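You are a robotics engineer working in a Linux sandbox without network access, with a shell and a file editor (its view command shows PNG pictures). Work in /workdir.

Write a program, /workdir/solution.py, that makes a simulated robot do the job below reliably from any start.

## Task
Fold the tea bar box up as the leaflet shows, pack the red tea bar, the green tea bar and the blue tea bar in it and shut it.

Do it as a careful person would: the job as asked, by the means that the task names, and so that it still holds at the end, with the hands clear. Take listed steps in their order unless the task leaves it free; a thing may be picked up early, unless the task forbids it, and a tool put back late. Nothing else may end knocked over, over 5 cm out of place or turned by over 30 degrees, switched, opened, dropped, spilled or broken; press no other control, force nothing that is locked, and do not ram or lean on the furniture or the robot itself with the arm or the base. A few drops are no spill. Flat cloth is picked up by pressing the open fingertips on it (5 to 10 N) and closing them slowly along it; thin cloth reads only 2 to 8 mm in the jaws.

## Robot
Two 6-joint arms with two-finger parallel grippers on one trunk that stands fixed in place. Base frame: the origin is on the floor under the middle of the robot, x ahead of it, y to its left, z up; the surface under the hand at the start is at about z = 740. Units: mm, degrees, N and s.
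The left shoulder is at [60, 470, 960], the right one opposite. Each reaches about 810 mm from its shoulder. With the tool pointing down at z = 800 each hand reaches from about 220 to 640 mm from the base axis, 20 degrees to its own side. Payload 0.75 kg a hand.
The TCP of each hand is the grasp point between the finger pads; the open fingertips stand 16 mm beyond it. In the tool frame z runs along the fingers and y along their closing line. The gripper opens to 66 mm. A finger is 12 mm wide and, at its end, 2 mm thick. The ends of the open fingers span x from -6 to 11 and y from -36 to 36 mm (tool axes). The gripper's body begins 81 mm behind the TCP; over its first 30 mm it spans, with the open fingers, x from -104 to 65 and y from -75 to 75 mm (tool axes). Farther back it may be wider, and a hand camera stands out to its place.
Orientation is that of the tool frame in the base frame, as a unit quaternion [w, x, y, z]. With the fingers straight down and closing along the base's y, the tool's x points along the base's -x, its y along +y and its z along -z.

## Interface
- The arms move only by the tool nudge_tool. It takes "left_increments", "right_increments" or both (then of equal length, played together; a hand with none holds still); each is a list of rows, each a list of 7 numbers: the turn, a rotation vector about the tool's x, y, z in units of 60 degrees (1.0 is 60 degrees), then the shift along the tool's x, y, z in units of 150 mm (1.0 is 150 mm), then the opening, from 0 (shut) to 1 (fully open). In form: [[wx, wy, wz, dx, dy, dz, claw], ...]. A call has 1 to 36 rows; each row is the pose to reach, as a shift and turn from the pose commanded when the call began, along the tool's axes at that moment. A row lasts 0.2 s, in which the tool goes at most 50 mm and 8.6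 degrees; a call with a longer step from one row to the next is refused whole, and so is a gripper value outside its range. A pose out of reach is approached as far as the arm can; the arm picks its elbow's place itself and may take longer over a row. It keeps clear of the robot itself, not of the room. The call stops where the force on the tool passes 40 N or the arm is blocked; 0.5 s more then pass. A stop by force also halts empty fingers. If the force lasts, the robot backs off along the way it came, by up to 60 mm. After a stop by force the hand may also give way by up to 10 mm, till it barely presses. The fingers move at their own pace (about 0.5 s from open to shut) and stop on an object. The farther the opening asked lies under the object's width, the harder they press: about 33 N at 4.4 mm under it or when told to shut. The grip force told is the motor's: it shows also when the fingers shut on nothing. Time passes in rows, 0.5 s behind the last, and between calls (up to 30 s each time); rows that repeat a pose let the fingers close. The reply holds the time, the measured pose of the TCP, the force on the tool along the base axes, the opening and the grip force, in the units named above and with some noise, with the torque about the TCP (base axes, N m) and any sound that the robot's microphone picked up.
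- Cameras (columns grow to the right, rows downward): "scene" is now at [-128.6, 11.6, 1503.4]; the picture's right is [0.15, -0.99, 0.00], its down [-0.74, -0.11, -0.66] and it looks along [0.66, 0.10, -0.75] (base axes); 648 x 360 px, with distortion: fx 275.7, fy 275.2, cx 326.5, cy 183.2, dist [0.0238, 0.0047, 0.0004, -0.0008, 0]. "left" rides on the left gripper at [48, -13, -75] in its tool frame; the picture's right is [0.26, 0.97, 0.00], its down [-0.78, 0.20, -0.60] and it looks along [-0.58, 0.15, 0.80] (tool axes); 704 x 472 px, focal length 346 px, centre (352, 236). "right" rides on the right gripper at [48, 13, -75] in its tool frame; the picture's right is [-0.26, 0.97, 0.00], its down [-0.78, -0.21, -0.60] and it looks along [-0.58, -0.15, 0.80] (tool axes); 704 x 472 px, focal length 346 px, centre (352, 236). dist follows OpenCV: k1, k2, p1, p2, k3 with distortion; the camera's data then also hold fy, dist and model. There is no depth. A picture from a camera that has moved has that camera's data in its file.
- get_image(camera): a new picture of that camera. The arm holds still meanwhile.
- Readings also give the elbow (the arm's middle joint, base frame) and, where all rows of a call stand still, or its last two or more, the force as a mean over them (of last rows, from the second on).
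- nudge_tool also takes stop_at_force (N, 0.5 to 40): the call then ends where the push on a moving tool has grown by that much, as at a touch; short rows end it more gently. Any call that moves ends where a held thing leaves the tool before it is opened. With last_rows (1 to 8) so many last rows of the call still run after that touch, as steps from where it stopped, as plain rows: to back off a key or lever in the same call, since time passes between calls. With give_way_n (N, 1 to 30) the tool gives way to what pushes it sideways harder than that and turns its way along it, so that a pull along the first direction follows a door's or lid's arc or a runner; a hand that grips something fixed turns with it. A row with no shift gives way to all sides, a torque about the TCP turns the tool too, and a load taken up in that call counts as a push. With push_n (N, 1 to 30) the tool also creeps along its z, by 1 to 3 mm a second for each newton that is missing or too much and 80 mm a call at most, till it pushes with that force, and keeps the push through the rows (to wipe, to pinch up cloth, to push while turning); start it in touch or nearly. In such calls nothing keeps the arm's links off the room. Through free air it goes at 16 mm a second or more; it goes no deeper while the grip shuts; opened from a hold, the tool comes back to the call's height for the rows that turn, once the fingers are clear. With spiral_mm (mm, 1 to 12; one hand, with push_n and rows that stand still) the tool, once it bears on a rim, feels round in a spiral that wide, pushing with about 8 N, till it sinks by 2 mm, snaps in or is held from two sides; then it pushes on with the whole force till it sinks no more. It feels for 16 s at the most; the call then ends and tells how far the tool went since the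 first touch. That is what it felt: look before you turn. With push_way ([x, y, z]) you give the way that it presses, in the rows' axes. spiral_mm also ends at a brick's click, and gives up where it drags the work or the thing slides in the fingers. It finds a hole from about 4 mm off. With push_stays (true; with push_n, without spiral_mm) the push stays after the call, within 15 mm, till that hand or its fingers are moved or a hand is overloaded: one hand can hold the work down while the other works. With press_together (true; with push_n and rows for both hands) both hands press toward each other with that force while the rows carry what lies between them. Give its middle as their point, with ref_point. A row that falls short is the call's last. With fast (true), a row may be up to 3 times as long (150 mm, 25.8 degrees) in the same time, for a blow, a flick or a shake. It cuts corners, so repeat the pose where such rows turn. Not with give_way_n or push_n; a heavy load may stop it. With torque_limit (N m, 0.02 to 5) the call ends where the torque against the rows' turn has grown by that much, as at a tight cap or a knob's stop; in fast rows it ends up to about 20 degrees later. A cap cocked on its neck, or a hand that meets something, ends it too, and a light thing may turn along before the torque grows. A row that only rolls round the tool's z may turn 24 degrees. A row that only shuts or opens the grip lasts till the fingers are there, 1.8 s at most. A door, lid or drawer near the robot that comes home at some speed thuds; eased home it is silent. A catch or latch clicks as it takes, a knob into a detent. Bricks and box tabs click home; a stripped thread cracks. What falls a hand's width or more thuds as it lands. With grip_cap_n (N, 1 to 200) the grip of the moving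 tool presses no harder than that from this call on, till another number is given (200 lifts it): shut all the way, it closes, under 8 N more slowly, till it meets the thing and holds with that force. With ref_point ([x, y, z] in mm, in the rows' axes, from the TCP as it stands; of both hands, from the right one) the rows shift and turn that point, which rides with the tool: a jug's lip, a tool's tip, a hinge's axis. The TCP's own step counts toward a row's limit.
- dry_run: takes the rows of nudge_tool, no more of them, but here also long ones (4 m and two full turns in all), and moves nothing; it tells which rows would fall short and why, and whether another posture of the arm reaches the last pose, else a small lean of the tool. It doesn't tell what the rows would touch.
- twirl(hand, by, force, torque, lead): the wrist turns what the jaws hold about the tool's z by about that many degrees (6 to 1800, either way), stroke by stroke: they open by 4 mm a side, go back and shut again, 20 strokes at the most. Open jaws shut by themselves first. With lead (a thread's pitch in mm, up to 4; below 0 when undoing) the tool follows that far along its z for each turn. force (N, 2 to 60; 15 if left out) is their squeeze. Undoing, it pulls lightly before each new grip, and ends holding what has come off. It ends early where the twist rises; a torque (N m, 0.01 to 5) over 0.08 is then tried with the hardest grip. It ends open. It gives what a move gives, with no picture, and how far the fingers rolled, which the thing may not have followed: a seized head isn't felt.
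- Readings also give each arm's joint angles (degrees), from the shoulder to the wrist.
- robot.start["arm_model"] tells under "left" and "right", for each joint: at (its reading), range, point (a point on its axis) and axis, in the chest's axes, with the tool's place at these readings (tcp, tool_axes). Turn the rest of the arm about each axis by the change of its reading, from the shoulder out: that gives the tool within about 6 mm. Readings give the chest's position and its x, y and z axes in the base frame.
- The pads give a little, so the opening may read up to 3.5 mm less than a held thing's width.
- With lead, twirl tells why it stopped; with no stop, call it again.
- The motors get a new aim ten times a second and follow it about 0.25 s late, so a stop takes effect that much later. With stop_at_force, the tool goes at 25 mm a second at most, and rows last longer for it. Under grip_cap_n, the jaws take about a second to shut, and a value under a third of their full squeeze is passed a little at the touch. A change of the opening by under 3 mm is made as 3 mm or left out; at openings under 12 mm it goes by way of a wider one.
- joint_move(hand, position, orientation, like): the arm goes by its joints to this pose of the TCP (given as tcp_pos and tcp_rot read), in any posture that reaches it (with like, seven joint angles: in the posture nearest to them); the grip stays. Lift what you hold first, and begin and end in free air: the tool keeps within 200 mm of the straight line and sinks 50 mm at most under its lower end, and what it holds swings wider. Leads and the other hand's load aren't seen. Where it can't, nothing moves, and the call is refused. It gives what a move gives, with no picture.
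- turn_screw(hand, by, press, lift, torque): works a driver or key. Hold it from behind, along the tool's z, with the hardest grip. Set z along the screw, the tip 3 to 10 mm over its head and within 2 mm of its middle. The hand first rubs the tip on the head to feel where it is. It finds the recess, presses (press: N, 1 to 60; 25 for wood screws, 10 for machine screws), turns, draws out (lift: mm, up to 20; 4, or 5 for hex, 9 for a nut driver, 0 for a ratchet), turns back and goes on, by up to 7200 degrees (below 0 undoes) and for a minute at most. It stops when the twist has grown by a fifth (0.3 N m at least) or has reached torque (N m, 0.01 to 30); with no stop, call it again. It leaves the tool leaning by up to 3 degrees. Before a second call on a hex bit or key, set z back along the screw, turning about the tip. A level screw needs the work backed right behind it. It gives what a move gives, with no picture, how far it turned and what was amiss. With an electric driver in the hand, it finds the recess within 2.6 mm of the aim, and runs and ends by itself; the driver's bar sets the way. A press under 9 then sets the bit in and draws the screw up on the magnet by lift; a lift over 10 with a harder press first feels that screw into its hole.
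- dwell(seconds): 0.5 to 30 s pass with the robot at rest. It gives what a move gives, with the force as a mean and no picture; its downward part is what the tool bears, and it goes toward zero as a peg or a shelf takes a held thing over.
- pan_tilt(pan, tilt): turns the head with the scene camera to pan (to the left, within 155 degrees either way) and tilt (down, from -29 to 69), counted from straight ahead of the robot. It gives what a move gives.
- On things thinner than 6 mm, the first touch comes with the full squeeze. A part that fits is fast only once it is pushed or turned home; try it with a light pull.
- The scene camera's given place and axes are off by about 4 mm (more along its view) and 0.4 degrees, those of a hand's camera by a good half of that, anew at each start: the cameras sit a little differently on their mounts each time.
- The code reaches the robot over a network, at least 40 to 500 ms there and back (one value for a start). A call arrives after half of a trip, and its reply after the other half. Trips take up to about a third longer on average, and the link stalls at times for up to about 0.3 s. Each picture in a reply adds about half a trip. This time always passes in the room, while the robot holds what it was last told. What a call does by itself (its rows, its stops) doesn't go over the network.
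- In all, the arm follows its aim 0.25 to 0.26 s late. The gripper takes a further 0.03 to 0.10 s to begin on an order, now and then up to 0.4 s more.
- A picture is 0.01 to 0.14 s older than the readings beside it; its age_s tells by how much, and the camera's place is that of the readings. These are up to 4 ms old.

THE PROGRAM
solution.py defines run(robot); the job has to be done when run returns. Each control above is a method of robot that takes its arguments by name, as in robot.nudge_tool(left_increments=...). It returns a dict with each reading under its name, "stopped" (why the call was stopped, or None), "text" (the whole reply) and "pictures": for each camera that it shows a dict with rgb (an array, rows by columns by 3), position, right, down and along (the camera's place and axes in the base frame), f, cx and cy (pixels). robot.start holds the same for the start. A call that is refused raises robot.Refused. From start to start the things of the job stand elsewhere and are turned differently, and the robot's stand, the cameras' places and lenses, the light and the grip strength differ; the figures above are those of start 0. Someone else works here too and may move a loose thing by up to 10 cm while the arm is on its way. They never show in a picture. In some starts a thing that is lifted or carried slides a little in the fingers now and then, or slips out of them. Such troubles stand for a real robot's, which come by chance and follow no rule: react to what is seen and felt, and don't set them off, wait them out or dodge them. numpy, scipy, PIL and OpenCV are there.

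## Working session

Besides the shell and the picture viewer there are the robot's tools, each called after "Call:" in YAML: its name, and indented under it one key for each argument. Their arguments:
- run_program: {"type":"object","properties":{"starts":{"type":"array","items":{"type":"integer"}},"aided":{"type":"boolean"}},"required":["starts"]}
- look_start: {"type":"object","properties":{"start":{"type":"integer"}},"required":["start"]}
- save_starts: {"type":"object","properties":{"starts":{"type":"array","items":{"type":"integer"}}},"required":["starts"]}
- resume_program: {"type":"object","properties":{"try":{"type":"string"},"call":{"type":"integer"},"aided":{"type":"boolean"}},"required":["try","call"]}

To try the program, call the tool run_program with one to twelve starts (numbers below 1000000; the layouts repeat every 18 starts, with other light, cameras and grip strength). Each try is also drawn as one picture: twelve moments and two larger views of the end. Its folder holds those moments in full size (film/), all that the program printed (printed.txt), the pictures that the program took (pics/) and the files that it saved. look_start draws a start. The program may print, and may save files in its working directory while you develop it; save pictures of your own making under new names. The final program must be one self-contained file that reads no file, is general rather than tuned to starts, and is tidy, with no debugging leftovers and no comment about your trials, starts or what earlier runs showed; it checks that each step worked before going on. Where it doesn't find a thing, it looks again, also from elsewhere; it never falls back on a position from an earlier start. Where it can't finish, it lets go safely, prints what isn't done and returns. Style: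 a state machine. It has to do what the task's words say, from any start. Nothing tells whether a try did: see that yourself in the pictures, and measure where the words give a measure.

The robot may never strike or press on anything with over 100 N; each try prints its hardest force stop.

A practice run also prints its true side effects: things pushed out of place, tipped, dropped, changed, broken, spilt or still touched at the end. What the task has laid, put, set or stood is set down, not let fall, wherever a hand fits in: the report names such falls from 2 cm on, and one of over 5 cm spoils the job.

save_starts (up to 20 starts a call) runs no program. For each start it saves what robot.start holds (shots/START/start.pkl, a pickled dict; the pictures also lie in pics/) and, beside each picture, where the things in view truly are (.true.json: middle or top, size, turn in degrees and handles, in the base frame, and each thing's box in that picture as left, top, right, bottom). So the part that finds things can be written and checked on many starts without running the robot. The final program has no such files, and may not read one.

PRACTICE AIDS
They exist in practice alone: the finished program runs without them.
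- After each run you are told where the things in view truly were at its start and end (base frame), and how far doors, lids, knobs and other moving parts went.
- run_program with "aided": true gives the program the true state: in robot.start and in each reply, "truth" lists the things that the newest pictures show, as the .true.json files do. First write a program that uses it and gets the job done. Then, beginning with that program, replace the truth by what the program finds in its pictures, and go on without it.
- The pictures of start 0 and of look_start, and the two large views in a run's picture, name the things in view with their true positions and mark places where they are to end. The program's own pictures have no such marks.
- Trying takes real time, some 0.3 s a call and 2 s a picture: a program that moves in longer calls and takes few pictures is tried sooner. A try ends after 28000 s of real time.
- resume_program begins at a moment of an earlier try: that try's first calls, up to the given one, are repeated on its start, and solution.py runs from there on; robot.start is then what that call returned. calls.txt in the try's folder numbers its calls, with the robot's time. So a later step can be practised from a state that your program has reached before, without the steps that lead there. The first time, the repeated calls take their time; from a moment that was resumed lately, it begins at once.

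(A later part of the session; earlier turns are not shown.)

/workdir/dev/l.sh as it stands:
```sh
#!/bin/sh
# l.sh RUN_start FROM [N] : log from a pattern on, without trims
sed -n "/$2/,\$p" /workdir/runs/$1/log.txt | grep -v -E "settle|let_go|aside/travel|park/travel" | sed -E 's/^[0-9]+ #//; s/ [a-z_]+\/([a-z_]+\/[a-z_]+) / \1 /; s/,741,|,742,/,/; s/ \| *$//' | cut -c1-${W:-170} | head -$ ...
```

```bash
cd /workdir; W=150 dev/l.sh 065_start17 "STATE pack" 200 | grep -E "SEE|BAR|put_in|take|!!|slide_bar" | cut -c1-190 | sed -E 's/ (FW|WT|IW|NFE|FFE|NBE|FBE|NS|FS|NWg|FWg)=[-0-9/]+//g' | head -75
```

```text
374 SEE pack [379.7 -55.7   1. ] err[ 1.   0.7 -0. ] BW=32 L=11/0 F=49/52 
  BAR red (374,-242,103) in box (-9,-186,0) err(1,3,1)
  BAR green (471,-243,54) in box (88,-189,0) err(1,3,-1)
  BAR blue (588,-87,35) in box (208,-35,0) err(1,4,2)
375 take/travel R(-6,-190,81) e(2,-1,0) F(-2,-1,1) w66
377 take/approach R(-4,-189,7) e(2,-1,1) F(0,1,1) w58
379 pack/take R(-8,-187,6) e(-2,1,0) F(0,1,1) w38 | bar(372,-245,749,102,0) 
380 pack/put_in R(-8,-186,34) e(-1,2,-2) F(0,0,-2) w38 | bar(372,-245,777,102,0) 
381 pack/put_in R(1,-156,36) e(-1,1,0) F(-1,-2,-1) w38 | bar(381,-214,779,102,0) 
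382 pack/put_in R(0,-156,40) e(0,1,0) F(-3,-1,0) w38 | bar(381,-215,783,90,9) 
383 pack/put_in R(-43,2,66) e(-2,0,-1) F(-2,-2,0) w38 | bar(336,-56,811,91,9) 
385 pack/put_in R(-51,3,14) e(-1,1,1) F(0,0,1) w38 | bar(328,-55,758,91,9) 
386 pack/put_in R(-52,4,14) e(-1,1,0) F(-1,0,1) w43 | bar(326,-54,752,91,0) 
387 pack/put_in R(-44,3,65) e(-2,0,-3) F(1,-1,-1) w43
388 put_in/lift R(-42,3,87) e(0,0,-3) F(0,0,-2) w43
390 SEE pack [379.7 -55.7   0.9] err[0.9 0.7 0. ] BW=32/40 L=11/0 F=49/52
  BAR red (333,-52,103) in box (-47,4,0) err(7,2,12)
391 SEE pack [379.7 -55.7   0.9] err[ 0.9  0.7 -0. ] BW=32/40 L=11/0 F=49/52 FFE
  BAR green (471,-243,53) in box (88,-189,0) err(1,3,-2)
  BAR red (333,-52,104) in box (-47,4,0) err(7,2,13)
  BAR blue (588,-87,33) in box (207,-34,0) err(1,4,0)
392 take/travel R(90,-188,83) e(0,-1,2) F(-2,-2,0) w66
394 take/approach R(91,-186,6) e(-1,-1,0) F(1,0,1) w58
396 pack/take R(94,-185,6) e(1,1,0) F(-2,-1,0) w38
397 pack/put_in R(93,-185,33) e(1,0,-3) F(0,0,-2) w38 | bar(470,-247,776,54,1) 
398 pack/put_in R(-6,-160,35) e(-2,0,-1) F(1,1,-1) w38 | bar(371,-223,779,54,1) 
399 pack/put_in R(-3,-160,38) e(-1,-1,-1) F(2,1,-2) w38 | bar(376,-216,781,-90,9) 
400 pack/put_in R(38,0,66) e(-2,0,-2) F(-2,-2,0) w38 | bar(416,-56,810,-90,9) 
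402 pack/put_in R(49,1,13) e(1,1,1) F(-3,-2,0) w38 | bar(427,-54,758,-90,9) 
403 pack/put_in R(52,3,14) e(4,2,1) F(0,-1,0) w43 | bar(428,-54,752,-91,0) 
404 pack/put_in R(38,-1,63) e(-1,-1,-4) F(2,3,-2) w43
405 put_in/lift R(39,2,89) e(-1,1,-1) F(-1,-1,-0) w43
407 SEE pack [379.6 -55.7   0.9] err[ 0.8  0.7 -0. ] BW=32/40 L=11/0 F=49/52 FFE
  BAR green (433,-52,84) in box (54,3,0) err(6,3,-4)
408 SEE pack [379.6 -55.8   0.9] err[ 0.8  0.6 -0. ] BW=32/40 L=11/0 F=49/52 FFE
  BAR blue (588,-87,34) in box (208,-34,0) err(1,4,1)
  BAR red (333,-52,104) in box (-47,4,0) err(7,2,13)
  BAR green (432,-52,81) in box (52,3,0) err(5,3,-7)
412 slide_bar/drag R(171,-187,24) e(3,4,2) F(4,3,10) w18 | bar(550,-245,749,-147,0) 
417 SEE pack [379.6 -55.8   0.9] err[ 0.8  0.6 -0.1] BW=32/40 L=11/0 F=49/52 FFE
  BAR blue (549,-245,33) in box (167,-192,0) err(2,4,0)
  BAR red (333,-52,103) in box (-47,5,0) err(7,2,12)
  BAR green (432,-51,92) in box (52,4,0) err(5,4,4)
418 take/travel R(172,-189,83) e(3,1,-1) F(-3,-2,0) w66
420 take/approach R(152,-200,8) e(-1,-2,-1) F(1,1,1) w58
423 pack/take R(150,-198,7) e(-3,0,-2) F(2,1,2) w38
424 pack/put_in R(150,-198,35) e(-2,0,-4) F(0,0,-2) w38 | bar(547,-247,777,-148,0) 
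425 pack/put_in R(-2,-157,38) e(-3,0,-1) F(2,1,-2) w38 | bar(394,-206,781,-148,0) 
426 pack/put_in R(-2,-158,34) e(-4,-1,-3) F(-1,0,-1) w38 | bar(377,-237,777,89,1) 
427 pack/put_in R(-1,3,67) e(-2,0,1) F(-3,-4,-1) w38 | bar(378,-76,811,90,0) 
431 pack/put_in R(3,4,11) e(1,0,0) F(0,0,1) w38 | bar(381,-75,755,89,0) 
432 pack/put_in R(2,3,10) e(1,0,-1) F(-1,-1,0) w43 | box(381,-57,1,0) bar(431,-55,752,-92,0) bar(381,-76,752,89,0) 
433 pack/put_in R(1,2,66) e(-1,-1,0) F(0,0,0) w43
434 put_in/lift R(1,3,91) e(0,-1,1) F(0,0,-2) w43
436 SEE pack [380.3 -55.8   1. ] err[-0.3  0.8 -0.1] BW=32/40 L=10/0 F=49/52 
  BAR blue (384,-73,82) in box (4,-17,0) err(3,3,-7)
  BAR red (341,-52,91) in box (-39,4,0) err(14,2,0)
  BAR green (431,-52,88) in box (50,3,0) err(0,3,0)
439 slide_bar/drag R(25,-179,22) e(2,10,4) F(1,6,14) w17 | box(403,-220,0,0) bar(350,-213,752,89,0) bar(453,-219,752,-94,0) bar(401,-239,752,89,0) 
445 SEE pack [ 408.3 -235.5   -1.5] err[ 2.5 -1.3 -0.1] BW=32/40 L=9/0 F=49/52
  BAR blue (404,-256,91) in box (-4,-20,0) err(0,-2,3)
  BAR red (370,-226,90) in box (-38,8,0) err(16,1,2)
  BAR green (458,-230,82) in box (49,6,0) err(1,4,-3)
451 slide_bar/drag R(5,-40,22) e(6,2,4) F(3,3,4) w17 | box(411,-253,-1,0) bar(358,-246,752,88,0) bar(461,-252,752,-95,0) bar(409,-273,752,88,0) 
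457 SEE pack [ 412.6 -252.4   -1.2] err[2.2 0.4 0. ] BW=33/40 L=9/0 F=49/52 F
  BAR blue (412,-272,78) in box (0,-19,0) err(4,1,-11)
  BAR red (375,-245,89) in box (-38,6,0) err(17,1,1)
  BAR green (464,-253,77) in box (51,1,0) err(3,0,-8)
465 slide_bar/drag R(15,-37,22) e(4,3,4) F(0,3,5) w17 | box(420,-271,2,0) bar(367,-266,752,91,0) bar(470,-268,752,-92,0) bar(418,-291,752,92,0) 
471 SEE pack [ 419.7 -272.3    1.5] err[2.1 0.6 0.2] BW=33/40 L=8/0 F=49/52 FFE=
  BAR blue (415,-296,98) in box (-6,-23,0) err(-1,-3,6)
  BAR red (380,-268,95) in box (-39,5,0) err(15,0,5)
  BAR green (468,-265,85) in box (48,6,0) err(0,5,-3)
477 slide_bar/drag R(13,-51,22) e(4,2,4) F(-3,1,8) w18 | box(432,-297,3,0) bar(379,-294,752,92,0) bar(482,-293,752,-90,0) bar(430,-317,752,93,0) 
483 SEE pack [ 434.  -296.     3.5] err[2.5 1.1 0.2] BW=33/40 L=8/0 F=49/52 FFE=
```

```bash
cd /workdir; W=190 dev/l.sh 065_start4 "STATE front_wall" 70 | grep -vE "approach|lever/press|release|drag|let_go" | sed -E 's/ L\([-0-9,]+\) e\([-0-9,]+\) F\([-0-9,]+\) w0 R/ R/' | cut -c1-170
```

```text
156 STATE front_wall
160 hold_for/press L(0,32,5) e(0,0,0) F(3,-4,17) w0
161 hold_for/press L(0,32,5) e(0,0,0) F(2,-1,23) w0
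162 SEE front_wall/hold_for [382.7  62.4   1.1] err[3.3 0.8 0. ] NS=82/82 NFE=84/82 NBE=93/92 FS=81/81 FFE=82/82 FBE=93/92
165 raise_front/lever R(-45,-154,4) e(-1,0,0) F(0,-12,5) w32
166 raise_front/lever R(-46,-134,45) e(-1,-6,-4) F(-3,-10,6) w31 | WT=36 IW=18 
167 raise_front/lever R(-45,-161,22) e(-1,1,2) F(0,0,0) w30 | WT=14 IW=3 
168 roll_front/raise_front R(-43,-175,3) e(1,-2,0) F(-1,-2,1) w0
169 roll_front/raise_front R(-41,-82,58) e(3,-3,1) F(-1,-3,3) w66 | FW=84 WT=29 IW=12 NFE=88 FFE=88 
170 roll_front/bend R(-42,-65,47) e(3,-3,1) F(-1,-3,6) w66 | FW=92 WT=43 IW=16 NFE=100 FFE=99 
171 roll_front/bend R(-41,-58,39) e(4,-5,0) F(-1,-3,7) w51 | WT=47 IW=38 NFE=98 
172 roll_front/insist R(-41,-57,37) e(3,-4,-2) F(-1,-4,6) w50 | IW=42 
173 roll_front/insist R(-42,-55,37) e(2,-2,-2) F(0,-4,4) w50
174 roll_front/insist R(-43,-54,38) e(1,-1,-1) F(0,-3,4) w50 | IW=39 
175 roll_front/bend R(-47,-65,34) e(-3,1,-13) F(6,6,0) w21 | FW=88 IW=90 NS=85 NFE=89 FS=85 FFE=89 
176 roll_front/bend R(-47,-64,34) e(-3,1,-5) F(1,-2,9) w22
177 roll_front/bend R(-47,-56,19) e(-2,-2,-3) F(-2,-1,4) w38 | IW=92 
178 roll_front/follow R(-45,-57,12) e(-1,-2,-2) F(-3,-1,2) w36 | WT=45 IW=98 
179 follow/insist R(-45,-56,12) e(-1,-2,-2) F(-1,-2,1) w36
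180 follow/insist R(-45,-56,12) e(-1,-1,-2) F(-3,-4,0) w36
181 follow/insist R(-45,-56,12) e(0,-1,-2) F(-2,-5,1) w36
182 roll_front/follow R(-43,-58,8) e(2,-1,2) F(-2,-3,3) w32 | WT=43 IW=105 
  REC stopped in row 1 (right hand): the held thing left the tool; the commanded pose is now the measured one
184 w_rec/recover L(0,32,5) e(0,0,0) F(4,-4,24) w0 | IW=104 
185 follow/insist R(-43,-57,4) e(1,0,-2) F(1,2,-1) w33 | WT=41 
  REC stopped in row 1 (right hand): the held thing left the tool; the commanded pose is now the measured one
187 w_rec/recover L(0,31,5) e(0,0,0) F(5,-5,20) w0
188 follow/insist R(-44,-57,4) e(1,0,-2) F(1,2,-1) w33
189 follow/insist R(-45,-57,5) e(0,0,-2) F(1,2,-1) w33 | box(379,63,1,0) 
190 front_wall/seat_front R(-48,-63,2) e(-3,5,-6) F(5,13,-1) w26 | FW=90 WT=29 IW=123 NS=86 FS=86 box(375,59,2,0) 
191 front_wall/seat_front R(-45,-59,85) e(0,-3,-5) F(0,0,-1) w38 | FW=52 WT=20 IW=68 NFE=84 FS=84 FFE=82 box(374,62,1,0) 
193 SEE front_wall/check_fold [377.   61.7   1.3] err[ 3.4 -0.1  0. ] FW=37/52 WT=78/20 IW=100/68 NS=82/86 NFE=84/84 NBE=93/92 FS=84/84 FFE=82/82 FBE=93/92
!! front_wall: the front wall stands at 37 degrees only
201 STATE front_wall
204 hold_for/press L(0,32,5) e(0,0,0) F(2,-4,16) w0
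205 hold_for/press L(0,32,5) e(0,0,0) F(3,-2,22) w0
206 SEE front_wall/hold_for [376.9  62.7   1.3] err[3.3 1.9 0.1] FW=37/52 WT=78/20 IW=100/68 NS=82/86 NFE=84/84 NBE=93/92 FS=84/84 FFE=82/82 FBE=93/92
208 front_wall/roll_front R(-43,-53,41) e(2,-6,-4) F(-3,-5,1) w66 | FW=73 WT=26 IW=68 NS=84 NFE=87 FS=81 FFE=86 
209 front_wall/roll_front R(-44,-58,37) e(1,-4,-2) F(1,0,-1) w49 | FW=79 WT=28 IW=75 
  REC stopped in row 9 (right hand): the held thing left the tool; the commanded pose is now the measured one
211 w_rec/recover L(0,30,5) e(0,-1,0) F(3,-6,22) w0 | FW=90 IW=120 NS=86 NFE=90 FS=86 FFE=90 
211 roll_front/bend R(-49,-66,33) e(0,0,0) F(0,2,-1) w18
212 roll_front/bend R(-51,-66,27) e(-7,-1,-11) F(4,8,7) w23 | WT=39 IW=110 
213 roll_front/bend R(-48,-56,18) e(-3,-2,-4) F(-2,-2,1) w38 | FW=86 WT=35 IW=102 
214 roll_front/follow R(-45,-57,11) e(0,-2,-3) F(-1,-1,1) w37 | IW=103 
215 follow/insist R(-45,-57,11) e(0,-2,-2) F(-2,-3,-1) w38
216 follow/insist R(-45,-57,11) e(0,-2,-2) F(-1,-3,1) w38
217 follow/insist R(-45,-56,12) e(0,-2,-2) F(-2,-2,2) w38 | IW=100 
218 roll_front/follow R(-45,-57,10) e(0,0,3) F(-2,-4,2) w35 | FW=88 WT=27 IW=111 
219 follow/insist R(-44,-57,7) e(0,0,1) F(-2,-5,4) w33 | WT=29 
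220 front_wall/seat_front R(-47,-63,2) e(-3,5,-6) F(5,13,-9) w26 | FW=90 WT=26 IW=126 box(370,60,1,0) 
221 front_wall/seat_front R(-49,-68,42) e(-5,-11,-48) F(7,10,-15) w43 | FW=67 WT=14 IW=91 BW=4 NFE=87 FS=84 FFE=86 box(369,60,747,1,4) 
223 SEE front_wall/check_fold [375.3  61.5   1.7] err[5.9 1.3 0.5] FW=44/67 WT=81/14 IW=101/91 BW=0/4 NS=82/86 NFE=84/87 NBE=93/92 FS=84/84 FFE=82/86 FBE=93/92
!! front_wall: the front wall stands at 44 degrees only
  REC stopped in row 3 (left hand): the force on the tool passed its limit at 46 N (the readings are from after the stop); the commanded pose is now the mea
!! While letting go: stopped in row 3 (left hand): the force on the tool passed its limit at 46 N (the readings are from after the stop); the commanded pose is now the me
224 STATE front_wall
!! front_wall: the left hand met something on its way
233 STATE front_wall
233 END
234 SEE end [375.3  61.5   1.7] err[-3.7 24.5 -4. ] FW=44/44 WT=81/19 IW=101/64 NS=82 NFE=84/82 NBE=93/91 FS=84 FFE=82 FBE=93/92
```

```bash
cd /workdir; for s in 0 3; do W=200 dev/l.sh 065_start$s "STATE sides" 75 | grep -vE "approach|lever/press|release|drag|let_go|hold_for/press|lift" | sed '/STATE front_ears/,$d' | cut -c1-175 | sed -E 's/sides\///; s/ w(22|23|66|64|65)//g' | head -36; done
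```

```text
59 STATE sides
68 SEE hold_for/place_for [386.4  68.   -1.1] err[-1.6  1.3  0.4]
72 SEE hold_for [387.2  68.3  -1. ] err[-1.   1.5  0.4]
75 fold_up/lever L(97,34,4) e(-2,-2,1) F(7,3,12) R(1,-20,3) e(2,1,-1) F(-4,5,24)
  REC stopped in row 8 (right hand): the force on the tool passed its limit at 40 N (the readings are from after the stop); the commanded pose is now the me
76 fold_up/lever L(85,38,19) e(0,0,0) F(-3,2,-1) R(-1,-22,4) e(0,0,0) F(0,-2,4) | FS=2 box(380,67,2,0) STOP stopped in row 8 (right hand): the force on the tool passed
!! sides: stopped in row 8 (right hand): the force on the tool passed its limit at 40 N (the readings are from after the stop); the commanded pose is now the measured one
84 STATE sides
91 SEE hold_for [380.5  68.8   1.7] err[ 0.9  2.  -0.3] FS=0/2
95 fold_up/lever L(97,34,4) e(-2,-3,1) F(9,3,12) R(8,-22,3) e(2,-1,-2) F(-3,4,25)
96 fold_up/lever L(81,37,28) e(-5,1,-7) F(14,-1,2) R(6,-24,3) e(0,-3,-1) F(-5,0,26) | FS=34 box(374,66,5,0) 
97 fold_up/lever L(109,37,18) e(3,0,0) F(-4,3,1) R(6,-24,4) e(0,-3,-1) F(-1,-1,29) | FS=12 
98 SEE fold_up [371.6  67.9   5. ] err[-2.8  2.1  0.4] FS=14/12
99 fold_up L(106,40,5) e(3,3,-2) F(3,-3,-1)
100 fold_up L(61,38,30) e(8,1,-4) F(11,-4,4) w24 R(13,-24,3) e(0,-3,-1) F(-3,-2,29) | FS=118 
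101 fold_up L(61,38,30) e(8,1,-4) F(12,-5,5) w24 R(13,-24,3) e(-1,-3,-1) F(-2,0,28)
102 fold_up L(60,38,30) e(7,2,-4) F(13,-6,9) w24 R(12,-23,3) e(-1,-2,-1) F(-5,1,25)
103 fold_up L(59,38,29) e(8,2,-3) F(14,-5,11) w24 R(12,-23,3) e(-1,-2,-1) F(-6,0,26) | FS=120 
104 fold_up L(59,39,29) e(8,2,-3) F(16,-4,14) w24 R(12,-23,3) e(-1,-2,-2) F(-7,-3,29)
105 fold_up L(58,39,29) e(8,2,-3) F(17,-3,17) w24 R(12,-23,3) e(-1,-2,-2) F(-9,-2,29)
106 fold_up L(58,39,29) e(8,2,-2) F(18,-7,17) w24 R(12,-23,3) e(-2,-2,-2) F(-8,-2,29)
107 fold_up L(58,39,29) e(8,2,-2) F(19,-5,17) w24 R(12,-23,3) e(-2,-2,-2) F(-9,-3,29)
108 fold_up L(84,35,103) e(1,-2,1) F(1,-1,-2) R(12,-23,3) e(-1,-2,-2) F(-1,-2,29) | FS=71 
110 SEE check_fold [371.6  67.8   5.7] err[-1.4  1.6  0. ] FS=71/71 FFE=-30 FBE=5/0
!! sides: the far side stands at 71 degrees only
116 STATE sides
135 SEE hold_for/place_for [380.4  64.9   1. ] err[-0.9  2.2 -0.1] FS=72 FFE=-30/0 FBE=5/0
140 SEE hold_for [380.7  64.8   1.3] err[-0.9  2.   0.1] FS=72/71 FFE=-30 FBE=5/0
144 fold_up L(54,39,24) e(0,2,-10) F(8,-4,3) R(-2,-19,4) e(-1,1,-1) F(1,5,28) | FS=135 FBE=-2 
145 fold_up L(52,38,23) e(8,2,-2) F(8,-3,7) R(-2,-19,3) e(-2,1,-1) F(0,4,28) | FS=138 FBE=-7 
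146 fold_up L(50,39,22) e(7,2,-2) F(12,-6,9) R(-2,-19,3) e(-2,1,-1) F(-1,4,28) | FS=142 FBE=-16 
147 fold_up L(49,39,20) e(7,2,-1) F(11,-4,14) R(-2,-19,3) e(-2,1,-1) F(-3,2,30) | FS=146 FBE=-26 
148 fold_up L(48,39,19) e(7,2,0) F(12,-5,17) R(-2,-19,3) e(-2,1,-1) F(-3,0,31) | FS=150 FBE=-37 
149 fold_up L(45,39,14) e(5,2,-3) F(12,-5,18) R(-2,-19,3) e(-2,1,-1) F(-2,0,31) | FS=160 FBE=-74 
150 fold_up L(83,39,98) e(1,2,-4) F(0,0,0) R(-2,-19,3) e(-2,1,-1) F(1,3,32) | FS=89 FBE=-36 
152 SEE check_fold [380.1  64.6   1.9] err[-0.7  2.   0.3] FS=94/89 FFE=-30 FBE=-33/-36
81 STATE sides
85 SEE hold_for [385.1  70.8  -2.5] err[ 1.5  1.2 -0.3]
89 fold_up/lever L(97,35,4) e(-1,-2,1) F(12,1,12) R(1,-20,3) e(1,0,-2) F(-5,0,27)
90 fold_up/lever L(49,13,21) e(-37,-23,-14) F(1,-3,-2) R(-1,-21,4) e(-1,-1,-1) F(-6,0,24) | FS=4 box(377,70,0,0) 
91 fold_up/lever L(105,40,59) e(0,3,0) F(-4,3,0) R(-1,-22,4) e(-1,-2,-1) F(0,-1,26)
93 SEE fold_up [379.6  70.8   0.1] err[ 2.   0.4 -0.3] FS=0/4
98 fold_up/lever L(97,33,4) e(-1,-3,1) F(11,1,10) R(3,-21,3) e(-1,-1,-1) F(-7,-2,26)
99 fold_up/lever L(84,34,33) e(-2,-2,-2) F(13,-1,3) R(3,-21,4) e(-1,-1,-1) F(-7,-2,26) | FS=45 
100 fold_up/lever L(110,35,21) e(3,-2,3) F(-2,2,0) R(3,-21,4) e(-1,-1,-1) F(0,1,23) | FS=18 
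101 SEE fold_up [379.6  71.    0.1] err[ 2.2  0.8 -0.5] FS=15/18
102 fold_up L(105,35,9) e(3,-1,0) F(4,-4,-1)
103 fold_up L(56,36,29) e(2,0,-5) F(7,-3,2) R(3,-22,4) e(-1,-1,-1) F(-4,-2,27) | FS=127 
104 fold_up L(56,36,29) e(7,0,-1) F(8,-3,6) R(3,-22,4) e(-1,-1,-1) F(-3,-1,26)
105 fold_up L(55,37,29) e(7,0,0) F(10,-4,9) w24 R(3,-21,3) e(-1,-1,-1) F(-4,-2,26)
106 fold_up L(55,37,29) e(7,0,0) F(13,-4,12) w24 R(3,-21,3) e(-2,-1,-1) F(-7,-2,25)
107 fold_up L(54,37,29) e(7,0,0) F(13,-3,14) w24 R(3,-21,3) e(-2,-1,-1) F(-8,-3,25)
108 fold_up L(54,37,28) e(7,1,0) F(13,-2,18) w24 R(3,-21,3) e(-2,-1,-1) F(-8,-2,23) | FS=128 
109 fold_up L(54,37,28) e(7,1,0) F(13,-2,17) w24 R(2,-21,3) e(-2,-1,-1) F(-8,-3,24)
110 fold_up L(53,37,28) e(7,1,0) F(12,-1,19) w24 R(2,-21,3) e(-2,-1,-1) F(-9,-3,24)
111 fold_up L(84,36,102) e(1,-1,1) F(-1,-1,-1) R(2,-21,3) e(-2,-1,-1) F(-3,-3,30) | FS=75 
113 SEE check_fold [378.4  71.    0.4] err[ 1.6  0.6 -0.5] FS=74/75 FFE=-30
!! sides: the far side stands at 74 degrees only
119 STATE sides
124 SEE hold_for [378.5  71.1   0.5] err[ 1.7  0.7 -0.5] FS=75/75 FFE=-30
127 fold_up L(58,36,29) e(4,0,-5) F(8,-5,3) R(3,-22,4) e(3,-2,-1) F(-1,3,26) | FS=126 
128 fold_up L(57,36,29) e(8,0,-2) F(8,-5,4) R(3,-22,4) e(3,-2,-1) F(1,2,27)
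129 fold_up L(56,37,29) e(7,0,-2) F(9,-4,7) R(2,-22,4) e(3,-2,-1) F(-1,3,27)
130 fold_up L(56,37,28) e(8,0,-1) F(13,-3,11) R(2,-22,3) e(3,-2,-1) F(-2,3,30) | FS=128 
131 fold_up L(55,37,28) e(7,0,-1) F(15,-5,15) R(2,-22,4) e(3,-1,-1) F(-4,1,28)
132 fold_up L(54,37,28) e(7,1,-1) F(16,-5,18) R(2,-22,4) e(2,-1,-1) F(-5,0,28) | FS=129 
133 fold_up L(54,37,28) e(7,1,0) F(16,-4,18) R(2,-22,3) e(2,-2,-1) F(-4,0,29)
134 fold_up L(54,38,27) e(8,1,0) F(14,-4,19) R(2,-22,3) e(2,-2,-1) F(-6,1,29)
135 fold_up L(82,37,101) e(-1,0,-1) F(-1,1,-1) R(2,-22,4) e(2,-2,-1) F(2,2,28) | FS=77 box(376,70,2,0) 
137 SEE check_fold [377.4  71.1   0.9] err[ 1.2  0.7 -0.7] FS=76/77 FFE=-30 FBE=6/0
!! sides: the far side stands at 76 degrees only
143 STATE sides
```

```bash
cd /workdir; for s in 0 2 3 4 5 7 8 9 13 17; do echo "== $s: $(grep -E 'SEE sides/check' runs/065_start$s/log.txt | grep -oE ' (NS|FS)=[-0-9/]+' | tr -d '\n') | $(grep -m1 'SEE front_wall/hold' runs/065_start$s/log.txt | cut -d']' -f2- )"; grep -E "roll_front/bend|seat_front" runs/065_start$s/log.txt | cut -d'|' -f2 | grep -oE " (WT|IW)=[0-9]+|click, click|^ $" | tr -d '\n'; echo; done; grep -E "STATE|END" runs/065_start5/log.txt | head -14 | tr '\n' ' '
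```

```text
== 0:  FS=71/71 FS=94/89 NS=124/136 FS=94/89 NS=123/136 FS=93/89 NS=124/136 FS=93/89 NS=124/136 FS=93/89 NS=123/136 FS=92/89 |  err[-1.3  2.3  0.2] NS=82/81 NFE=84/82 NBE=93/94 FS=91/85 FFE=88/81 FBE=92/93
 WT=44 IW=16 WT=51 IW=31   WT=96 WT=71 IW=109 WT=80 IW=100click, click IW=98
== 2:  FS=93/88 NS=86/89 FS=92/87 |  err[3.9 4.6 0.6] NS=82/81 NFE=84/85 NBE=94/93 FS=90/85 FFE=78/80 FBE=98/92
 WT=44 IW=16 WT=52 IW=36 WT=71 IW=64 WT=76 IW=61 WT=79 IW=58 WT=71 IW=109 WT=78 IW=103     WT=80 IW=101click, click IW=98
== 3:  FS=74/75 FS=76/77 FS=93/90 NS=125/148 FS=93/90 NS=127/148 FS=92/90 NS=127/148 FS=92/90 NS=127/148 FS=92/90 NS=127/147 FS=92/90 |  err[ 1.4  1.7 -0.4] NS=86/85 NFE=84/81 NBE=93/92 FS=90/86 FFE=88/82 FBE=98/94
 WT=42 IW=18 WT=62  IW=24 IW=27 WT=71 IW=109 WT=75 IW=105 WT=80 IW=100click, click IW=99
== 4:  FS=84/84 NS=87/95 FS=83/84 |  err[3.3 0.8 0. ] NS=82/82 NFE=84/82 NBE=93/92 FS=81/81 FFE=82/82 FBE=93/92
 WT=43 IW=16 WT=47 IW=38 IW=90  IW=92 WT=29 IW=123 WT=20 IW=68  WT=39 IW=110 WT=35 IW=102 WT=26 IW=126 WT=14 IW=91
== 5:  FS=95/88 NS=117/83 FS=93/88 NS=117/83 FS=93/88 NS=119/83 FS=93/88 NS=116/83 FS=92/88 NS=118/83 FS=92/88 |  err[-4.7  2.5  0.1] NS=82/80 NFE=84/83 NBE=93/92 FS=91/84 FFE=88/81 FBE=93/92
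 WT=41 IW=17 WT=51 IW=35 WT=73 IW=44 WT=93 IW=38 WT=96 IW=40 WT=72 IW=109  WT=75 IW=106 WT=80 IW=101click, click 
== 7:  FS=75/76 FS=93/88 NS=87/86 FS=91/88 |  err[3.8 5.2 0.3] NS=84/83 NFE=84/85 NBE=93/92 FS=85/86 FFE=85/81 FBE=92/92
 WT=46 IW=13 WT=66 WT=98 IW=23 IW=21 IW=29 WT=71 IW=109 WT=81 IW=100click, click IW=98
== 8:  FS=75/75 FS=126/154 FS=126/154 FS=126/153 FS=126/153 FS=126/152 NS=83/83 FS=89/90 |  err[6.9 1.9 0. ] NS=81/82 NFE=85/84 NBE=93/91 FS=83/82 FFE=95/88 FBE=92/92
 WT=42 IW=16 WT=58 IW=22  IW=42  WT=71 IW=109 WT=81 IW=99click, click IW=98
== 9:  FS=74/73 FS=77/76 FS=125/147 FS=126/146 FS=126/145 FS=126/145 FS=126/145 NS=87/88 FS=86/86 |  err[-0.  -2.  -0.2] NS=85/84 NFE=84/82 NBE=93/93 FS=85/84 FFE=80/82 FBE=97/93
 WT=46 IW=14 WT=61 IW=20  WT=87 WT=97 IW=42 WT=70 IW=110 WT=80 IW=100click, click IW=98
== 13:  FS=94/79 NS=87/86 FS=93/79 |  err[-3.1  0.6 -0.1] NS=84/83 NFE=84/83 NBE=94/92 FS=84/78 FFE=84/82 FBE=93/93
 WT=67 WT=75 IW=16 WT=79 IW=43 WT=93 WT=71 IW=109  WT=74 IW=107 WT=76 IW=104 WT=80 IW=99click, click 
== 17:  FS=73/74 FS=91/89 NS=86/84 FS=91/89 |  err[0.6 1.  0.3] NS=82/80 NFE=84/84 NBE=93/93 FS=88/86 FFE=88/80 FBE=93/93
 WT=42 IW=15 WT=52 IW=28 WT=90 IW=42 WT=92 IW=35 WT=97 IW=37 WT=72 IW=108 WT=80 IW=101click, click 
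0 #0 STATE survey 30 #18 STATE clear_table 30 #19 STATE place_blank 89 #57 STATE sides 254 #155 STATE front_ears 329 #194 STATE back_ears 370 #214 STATE front_wall 433 #248 STATE wings 536 #309 STATE flap 556 #320 STATE back_wall 606 #347 STATE pack 752 #436 STATE shut 806 #462 STATE shut 858 #488 STATE shut 
```

```bash
cd /workdir; wc -l src/*.py dev/*.py dev/*.sh; cat dev/mk.sh; cat src/a_motion.py
```

```text
   356 src/a_motion.py
   171 src/b_things.py
   329 src/c_vision.py
   203 src/d_hands.py
   657 src/e_job.py
    32 dev/base.py
    64 dev/box.py
    82 dev/e1.py
   196 dev/e2.py
   289 dev/e3.py
    74 dev/exp.py
    53 dev/fake.py
    81 dev/fake2.py
    53 dev/flat.py
    30 dev/kin.py
    13 dev/l.py
    23 dev/lib.py
    16 dev/mont.py
   327 dev/motion.py
     3 dev/r.py
    48 dev/seen.py
   130 dev/wrap.py
     2 dev/b.sh
     3 dev/l.sh
     6 dev/mk.sh
  3241 total
#!/bin/sh
# mk.sh [final | RUN_startN CALL] ; env STOP=state
cd /workdir
if [ "$1" = final ]; then cat src/[a-e]_*.py > solution.py; else
(cat src/[a-e]_*.py; echo "STOP='$STOP'; MAXFAIL=${MAXFAIL:-9}; HELP=${HELP:-0}"; if [ -n "$1" ]; then python3 -c "import glob;print('STATE=',repr(open(glob.glob('runs/$1*/state$2.pkl')[0],'rb').read()))"; else echo STATE=None; fi; cat dev/wrap.py; [ -n "$EXTRA" ] && cat $EXTRA) > solution.py; fi
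python3 -m py_compile solution.py
"""Folds the tea bar box, packs the three tea bars in it and shuts it.

The program fits a model of the box to its pictures. That tells where the box lies, how far each crease is folded
and, at the outset, by how much the arms and cameras are off. A state machine (Job) takes the box through the
leaflet's steps, looks at it after each, and repeats a step that has not worked. Lengths are in mm, angles in degrees.
"""
import re
from collections import Counter, namedtuple
from contextlib import suppress

import cv2
import numpy as np
from scipy.ndimage import gaussian_filter1d
from scipy.spatial.transform import Rotation

HANDS = ("left", "right")
TABLE_Z = 740.0
X, Y, Z = np.eye(3)
FULL_OPENING = 66.0
TIP = 16.0


class Trouble(Exception):
    """A step did not go as it should."""


# ------------------------------------------------------------------ poses

def vec(*v):
    return np.array(v, float)


def unit(v):
    v = np.asarray(v, float)
    return v / np.linalg.norm(v)


def sin(degrees):
    return np.sin(np.radians(degrees))


def cos(degrees):
    return np.cos(np.radians(degrees))


def heading(degrees):
    return vec(cos(degrees), sin(degrees))


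def turn(v):
    """Rotation matrix of a rotation vector given in degrees."""
    x, y, z = v
    a = (x * x + y * y + z * z) ** 0.5
    if a < 1e-10:
        return np.eye(3)
    k = np.array([[0, -z, y], [z, 0, -x], [-y, x, 0]]) / a
    return np.eye(3) + sin(a) * k + (1 - cos(a)) * k @ k


def turn_of(R):
    """Rotation vector, in degrees, of a rotation matrix."""
    return np.degrees(cv2.Rodrigues(np.ascontiguousarray(R))[0].ravel()) if np.trace(R) < 2.99 \
        else np.degrees([R[2, 1] - R[1, 2], R[0, 2] - R[2, 0], R[1, 0] - R[0, 1]]) / 2


class Pose:
    """A rigid placement."""

    def __init__(self, p=(0, 0, 0), R=None):
        self.p = np.array(p, float)
        self.R = np.eye(3) if R is None else R

    def __matmul__(self, other):
        if isinstance(other, Pose):
            return Pose(self.p + self.R @ other.p, self.R @ other.R)
        return np.asarray(other, float) @ self.R.T + self.p

    def inverse(self):
        return Pose(-self.R.T @ self.p, self.R.T)

    def shifted(self, d):
        return Pose(self.p + d, self.R)


def tool_axes(along, closing):
    """Tool orientation with the fingers along one direction and the closing line nearest to another."""
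    z = unit(along)
    y = unit(closing - z * np.dot(closing, z))
    return np.array([np.cross(y, z), y, z]).T


def lying(place, height=TABLE_Z):
    """The frame of a thing that lies flat at a place given as x, y and yaw."""
    return Pose([*place[:2], height], turn(Z * place[2]))


# ------------------------------------------------------------------ arms

Step = namedtuple("Step", "q way command opening")


class Arm:
    """Kinematics of one arm, with its calibration and its joints' sag and friction."""

    JOINTS = [0, 1, 3, 4, 5, 6]
    EASY = np.array([45, 40, 60, 0, 70, 50])  # a posture in the middle of the work
    GIVE = np.array([0.5, 0.2, 0.25, 1.2, 0.35, 0.0])  # degrees per N m

    def __init__(self, start, hand):
        self.hand = hand
        self.side = s = 1 if hand == "left" else -1
        self.range = np.array(start["arm_model"][hand]["range"])[self.JOINTS]
        self.points = np.array([[60, 470 * s, 912], [60, 470 * s, 960], [119.55, 470 * s, 1260],
                                [119.55, 470 * s, 1460], [119.55, 470 * s, 1560], [119.55, 470 * s, 1664.7]])
        self.axes = np.array([-s * Z, Y, Y, -s * Z, Y, -s * Z])
        self.tcp = vec(119.55, 470 * s, 1759.75)
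        self.offset = np.zeros(6)
        self.lag = np.zeros((2, 6))
        self.opening = FULL_OPENING
        self.push = np.zeros(3)
        self.strain = np.zeros(6)
        self.take_reading(start)
        self.lose_track()

    def lose_track(self):
        """After a stop the commanded pose is not known: this guesses it from the readings."""
        self.aim, self.way, self.adrift = self.q.copy(), np.zeros(6), True
        self.command = self.command_for(self.q, self.way, -self.force)

    def forward(self, q, jacobian=False):
        R, t = np.eye(3), np.zeros(3)
        points, axes = np.empty((6, 3)), np.empty((6, 3))
        for i in range(6):
            points[i], axes[i] = R @ self.points[i] + t, R @ self.axes[i]
            R = R @ turn(self.axes[i] * q[i])
            t = points[i] - R @ self.points[i]
        pose = Pose(R @ self.tcp + t, R)
        if jacobian:
            return pose, np.r_[np.radians(np.cross(axes, pose.p - points).T), axes.T]
        return pose

    def inverse(self, pose, near):
        """The joint angles for a pose that lie nearest to the given ones, or None if it is out of reach."""
        s, upper, fore, crook = self.side, np.hypot(59.55, 300), 300.0, np.degrees(np.arctan2(59.55, 300))
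        x, y, z = pose.p - 199.75 * pose.R[:, 2] - self.points[1]
        bend = (x * x + y * y + z * z - upper ** 2 - fore ** 2) / (2 * upper * fore)
        if abs(bend) > 0.997:
            return None
        bend = np.degrees(np.arccos(bend))
        waist = np.degrees(np.arctan2(y, x))
        lean = np.degrees(np.arctan2(np.hypot(x, y), z) - np.arctan2(fore * sin(bend), upper + fore * cos(bend)))
        M = (turn(Z * waist) @ turn(Y * (lean + bend))).T @ pose.R
        best = None
        for flip in (1, -1):
            wrist = np.degrees([-s * np.arctan2(flip * M[1, 2], flip * M[0, 2]), flip * np.arccos(np.clip(M[2, 2], -1, 1)),
                                -s * np.arctan2(flip * M[2, 1], -flip * M[2, 0])])
            q = np.r_[-s * waist, lean - crook, bend + crook, wrist]
            if (q > self.range[:, 0] + 3).all() and (q < self.range[:, 1] - 3).all():
                if best is None or abs(q - near).sum() < abs(best - near).sum():
                    best = q
        return best

    def take_reading(self, reply):
        q = np.array(reply[self.hand + "_joint angles"])[self.JOINTS]
        now, J = self.forward(q, True)
        self.q = q + J[:3].T @ np.linalg.solve(J[:3] @ J[:3].T + 4 * np.eye(3), reply[self.hand + "_tcp_pos"] - now.p)
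        self.force = np.array(reply[self.hand + "_force"])
        self.width = reply[self.hand + "_grip_width"]

    @property
    def pose(self):
        """Where the tool truly is."""
        return self.forward(self.q + self.offset)

    @property
    def target(self):
        """Where the tool is meant to be."""
        return self.forward(self.aim + self.offset)

    @property
    def miss(self):
        """From where the fingertips are meant to be to where they are."""
        return self.pose @ (TIP * Z) - self.target @ (TIP * Z)

    def expected_lag(self, q, way):
        """By how much the joints come to rest off their command after moving the given ways."""
        reach = np.hypot(*(self.forward(q).p - self.points[0])[:2]) / 550
        sag = vec(0, 1.22 * reach, 0.55, 0.05, 0.15, 0)
        band = vec(0.28, 0.76 * reach ** 0.5, 0.45, 0.15, 0.15, 0.25)
        return sag - band * way + self.lag[0] * (1 - way) / 2 + self.lag[1] * (1 + way) / 2

    def learn_lag(self, before):
        """Corrects the expected lag by what was left over after a move through free air."""
        rest = self.q - self.aim
        for j in range(6):
            if (self.q[j] - before[j]) * self.way[j] > 0.1 and abs(rest[j]) < 1.5:
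                self.lag[int(self.way[j] > 0), j] += (0.5 if j < 3 else 0.3) * rest[j]

    def command_for(self, q, way, push):
        """The pose to command so that the joints come to rest at q and the fingertips press with that push."""
        pose, J = self.forward(q, True)
        torque = (np.degrees(J[:3].T @ push) + J[3:].T @ np.cross(TIP * pose.R[:, 2], push)) / 1000
        return self.forward(q - self.expected_lag(q, way) + self.GIVE * torque + self.strain)

    def steps(self, poses, openings, pushes=None):
        """The steps that take the tool through true poses."""
        q, way, height, steps, first = self.aim, self.way.copy(), self.target.p[2], [], None
        for pose, opening, self.push in zip(poses, openings, pushes or [self.push] * len(poses)):
            new = self.inverse(pose, q + self.offset)
            if new is None or abs(new - self.offset - q).max() > 60:
                raise Trouble(f"the {self.hand} hand can't reach {np.round(pose.p)}")
            new -= self.offset
            way = np.where(abs(new - q) > 0.01, np.sign(new - q), way)
            if self.push[2] < -1 and pose.p[2] < height + 1.5:
                way = np.where(abs(new - q) > 0.03, way, 0) * [1, 0, 1, 1, 1, 1] + [0, 1, 0, 0, 0, 0]
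            q, height = new, pose.p[2]
            first = first or Step(self.aim, way, self.command_for(self.aim, way, self.push), self.opening)
            steps.append(Step(q, way, self.command_for(q, way, self.push), float(opening)))
        return [first] + steps

    def row(self, step):
        move = self.command.inverse() @ step.command
        return [*(turn_of(move.R) / 60).tolist(), *(move.p / 150).tolist(), step.opening / FULL_OPENING]


def blend(a, b, t, pivot=0 * Z):
    """The pose at the share t of the way from a to b, with the tool point `pivot` going in a straight line."""
    R = turn(turn_of(b.R @ a.R.T) * t) @ a.R
    return Pose((a @ pivot) * (1 - t) + (b @ pivot) * t - R @ pivot, R)


def between(a, b, mm, degrees, pivot=0 * Z):
    """Evenly spaced poses from a to b, without a."""
    way = max(np.linalg.norm(b @ pivot - a @ pivot), np.linalg.norm(b.p - a.p))
    n = int(max(1, np.ceil(way / mm), np.ceil(np.linalg.norm(turn_of(b.R @ a.R.T)) / degrees)))
    return [blend(a, b, k / n, pivot) for k in range(1, n + 1)]


class Mover:
    """Plays paths of true tool poses on the robot."""

    def __init__(self, robot):
        self.robot = robot
        self.reply = robot.start
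        self.clicks = 0
        self.holder = None
        self.carrying = False
        self.arms = {hand: Arm(robot.start, hand) for hand in HANDS}

    def note(self, reply):
        self.reply = reply
        self.clicks += reply["text"].count("click")
        for arm in self.arms.values():
            arm.take_reading(reply)

    def wait(self, seconds):
        self.note(self.robot.dwell(seconds=seconds))

    def jump(self, hand, pose):
        """Goes to a pose by the joints, which also makes the commanded pose known."""
        arm = self.arms[hand]
        q = arm.inverse(pose, Arm.EASY)
        if q is None:
            raise Trouble(f"the {hand} hand can't reach {np.round(pose.p)}")
        q -= arm.offset
        way = np.where(abs(q - arm.q) > 0.3, np.sign(q - arm.q), 0)
        command = arm.forward(q - arm.expected_lag(q, way))
        x, y, z, w = Rotation.from_matrix(command.R).as_quat()
        self.note(self.robot.joint_move(hand=hand, position=command.p.tolist(), orientation=[w, x, y, z],
                                        like=np.insert(q, 2, 0).tolist()))
        arm.aim, arm.way, arm.command, arm.adrift = q, way, command, False

    def within_limits(self, steps, fast):
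        """Splits the steps that are too long for one row."""
        limits = (120, 24) if fast else (47, 8.2)
        fine = {hand: [] for hand in steps}
        last = {hand: self.arms[hand].command for hand in steps}
        for row in zip(*steps.values()):
            row = dict(zip(steps, row))
            parts = max(len(between(last[hand], step.command, *limits)) for hand, step in row.items())
            for hand, step in row.items():
                fine[hand] += [step._replace(command=blend(last[hand], step.command, k / parts))
                               for k in range(1, parts + 1)]
                last[hand] = step.command
        return fine

    def send(self, steps, **options):
        """Plays the steps of each hand, one a row; returns False if it ended because a carried thing left the jaws."""
        count = max(map(len, steps.values()))
        steps = {hand: path + path[-1:] * (count - len(path)) for hand, path in steps.items()}
        while all(steps.values()):
            steps = self.within_limits(steps, options.get("fast"))
            part = {hand: path[:36] for hand, path in steps.items()}
            rows = {hand + "_increments": [self.arms[hand].row(step) for step in part[hand]] for hand in part}
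            self.note(self.robot.nudge_tool(**rows, **options))
            for hand in part:
                arm = self.arms[hand]
                arm.aim, arm.way, arm.command, arm.opening = part[hand][-1]
            stop, played = self.reply["stopped"] or ("out of reach" in self.reply["text"] and "out of reach"), 36
            if stop:
                self.recover(stop)
                if self.carrying:
                    return False
                played = int((re.findall(r"row (\d+)", stop) or [1])[0])
            steps = {hand: path[played:] for hand, path in steps.items()}
        return True

    def recover(self, stop):
        """A stop ends the commands of both arms. After a harmless one, the hand that holds down presses again."""
        holds = {hand: arm.target for hand, arm in self.arms.items() if hand == self.holder}
        for arm in self.arms.values():
            arm.lose_track()
        if "held" not in stop:
            raise Trouble(stop)
        for hand, pose in holds.items():
            self.play(hand, [pose])

    def play(self, hand, poses, openings=None, pushes=None, free=False, **options):
        """Plays one pose a row; the hand that holds the work down braces it against the other's pushes."""
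        arm, before = self.arms[hand], self.arms[hand].q
        openings = np.broadcast_to(arm.opening if openings is None else openings, len(poses))
        steps = {hand: arm.steps(poses, openings, pushes)}
        if self.holder not in (None, hand):
            other = self.arms[self.holder]
            braces = [vec(*-0.45 * push[:2], other.push[2]) for push in pushes or [arm.push] * len(poses)]
            if any((brace != other.push).any() for brace in braces):
                steps[other.hand] = other.steps([other.target] * len(poses), [other.opening] * len(poses), braces)
        done = self.send(steps, **options)
        if free and done and not arm.adrift:
            arm.learn_lag(before)
        return done

    def settle(self, hand, within):
        """Trims a free hand onto its target, joint by joint."""
        arm = self.arms[hand]
        for _ in range(4):
            if np.linalg.norm(arm.miss) < within:
                return
            miss = arm.aim - arm.q
            way = np.where(abs(miss) > [0.06, 0.06, 0.08, 0.18, 0.18, 0.4], np.sign(miss), 0)
            self.send({hand: [Step(arm.aim, way, arm.command_for(arm.aim, way, arm.push), arm.opening)]})
            for j in np.flatnonzero(way):
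                arm.lag[int(way[j] > 0), j] += 0.8 * np.clip(arm.q[j] - arm.aim[j], -0.5, 0.5)

    def stiffen(self, hand, limit):
        """Makes up for what a load has bent the joints by, as long as the force stays under the limit."""
        arm = self.arms[hand]
        if np.linalg.norm(arm.force) < limit:
            arm.strain = arm.strain + 0.8 * np.clip(arm.aim - arm.q, -1.2, 1.2)

    def go(self, hand, *poses, mm=30, degrees=7, opening=None, **options):
        """Takes a hand through the poses on straight lines."""
        rows = [self.arms[hand].target]
        for pose in poses:
            rows += between(rows[-1], pose, mm, degrees, TIP * Z)
        return self.play(hand, rows[1:], opening, **options)
```

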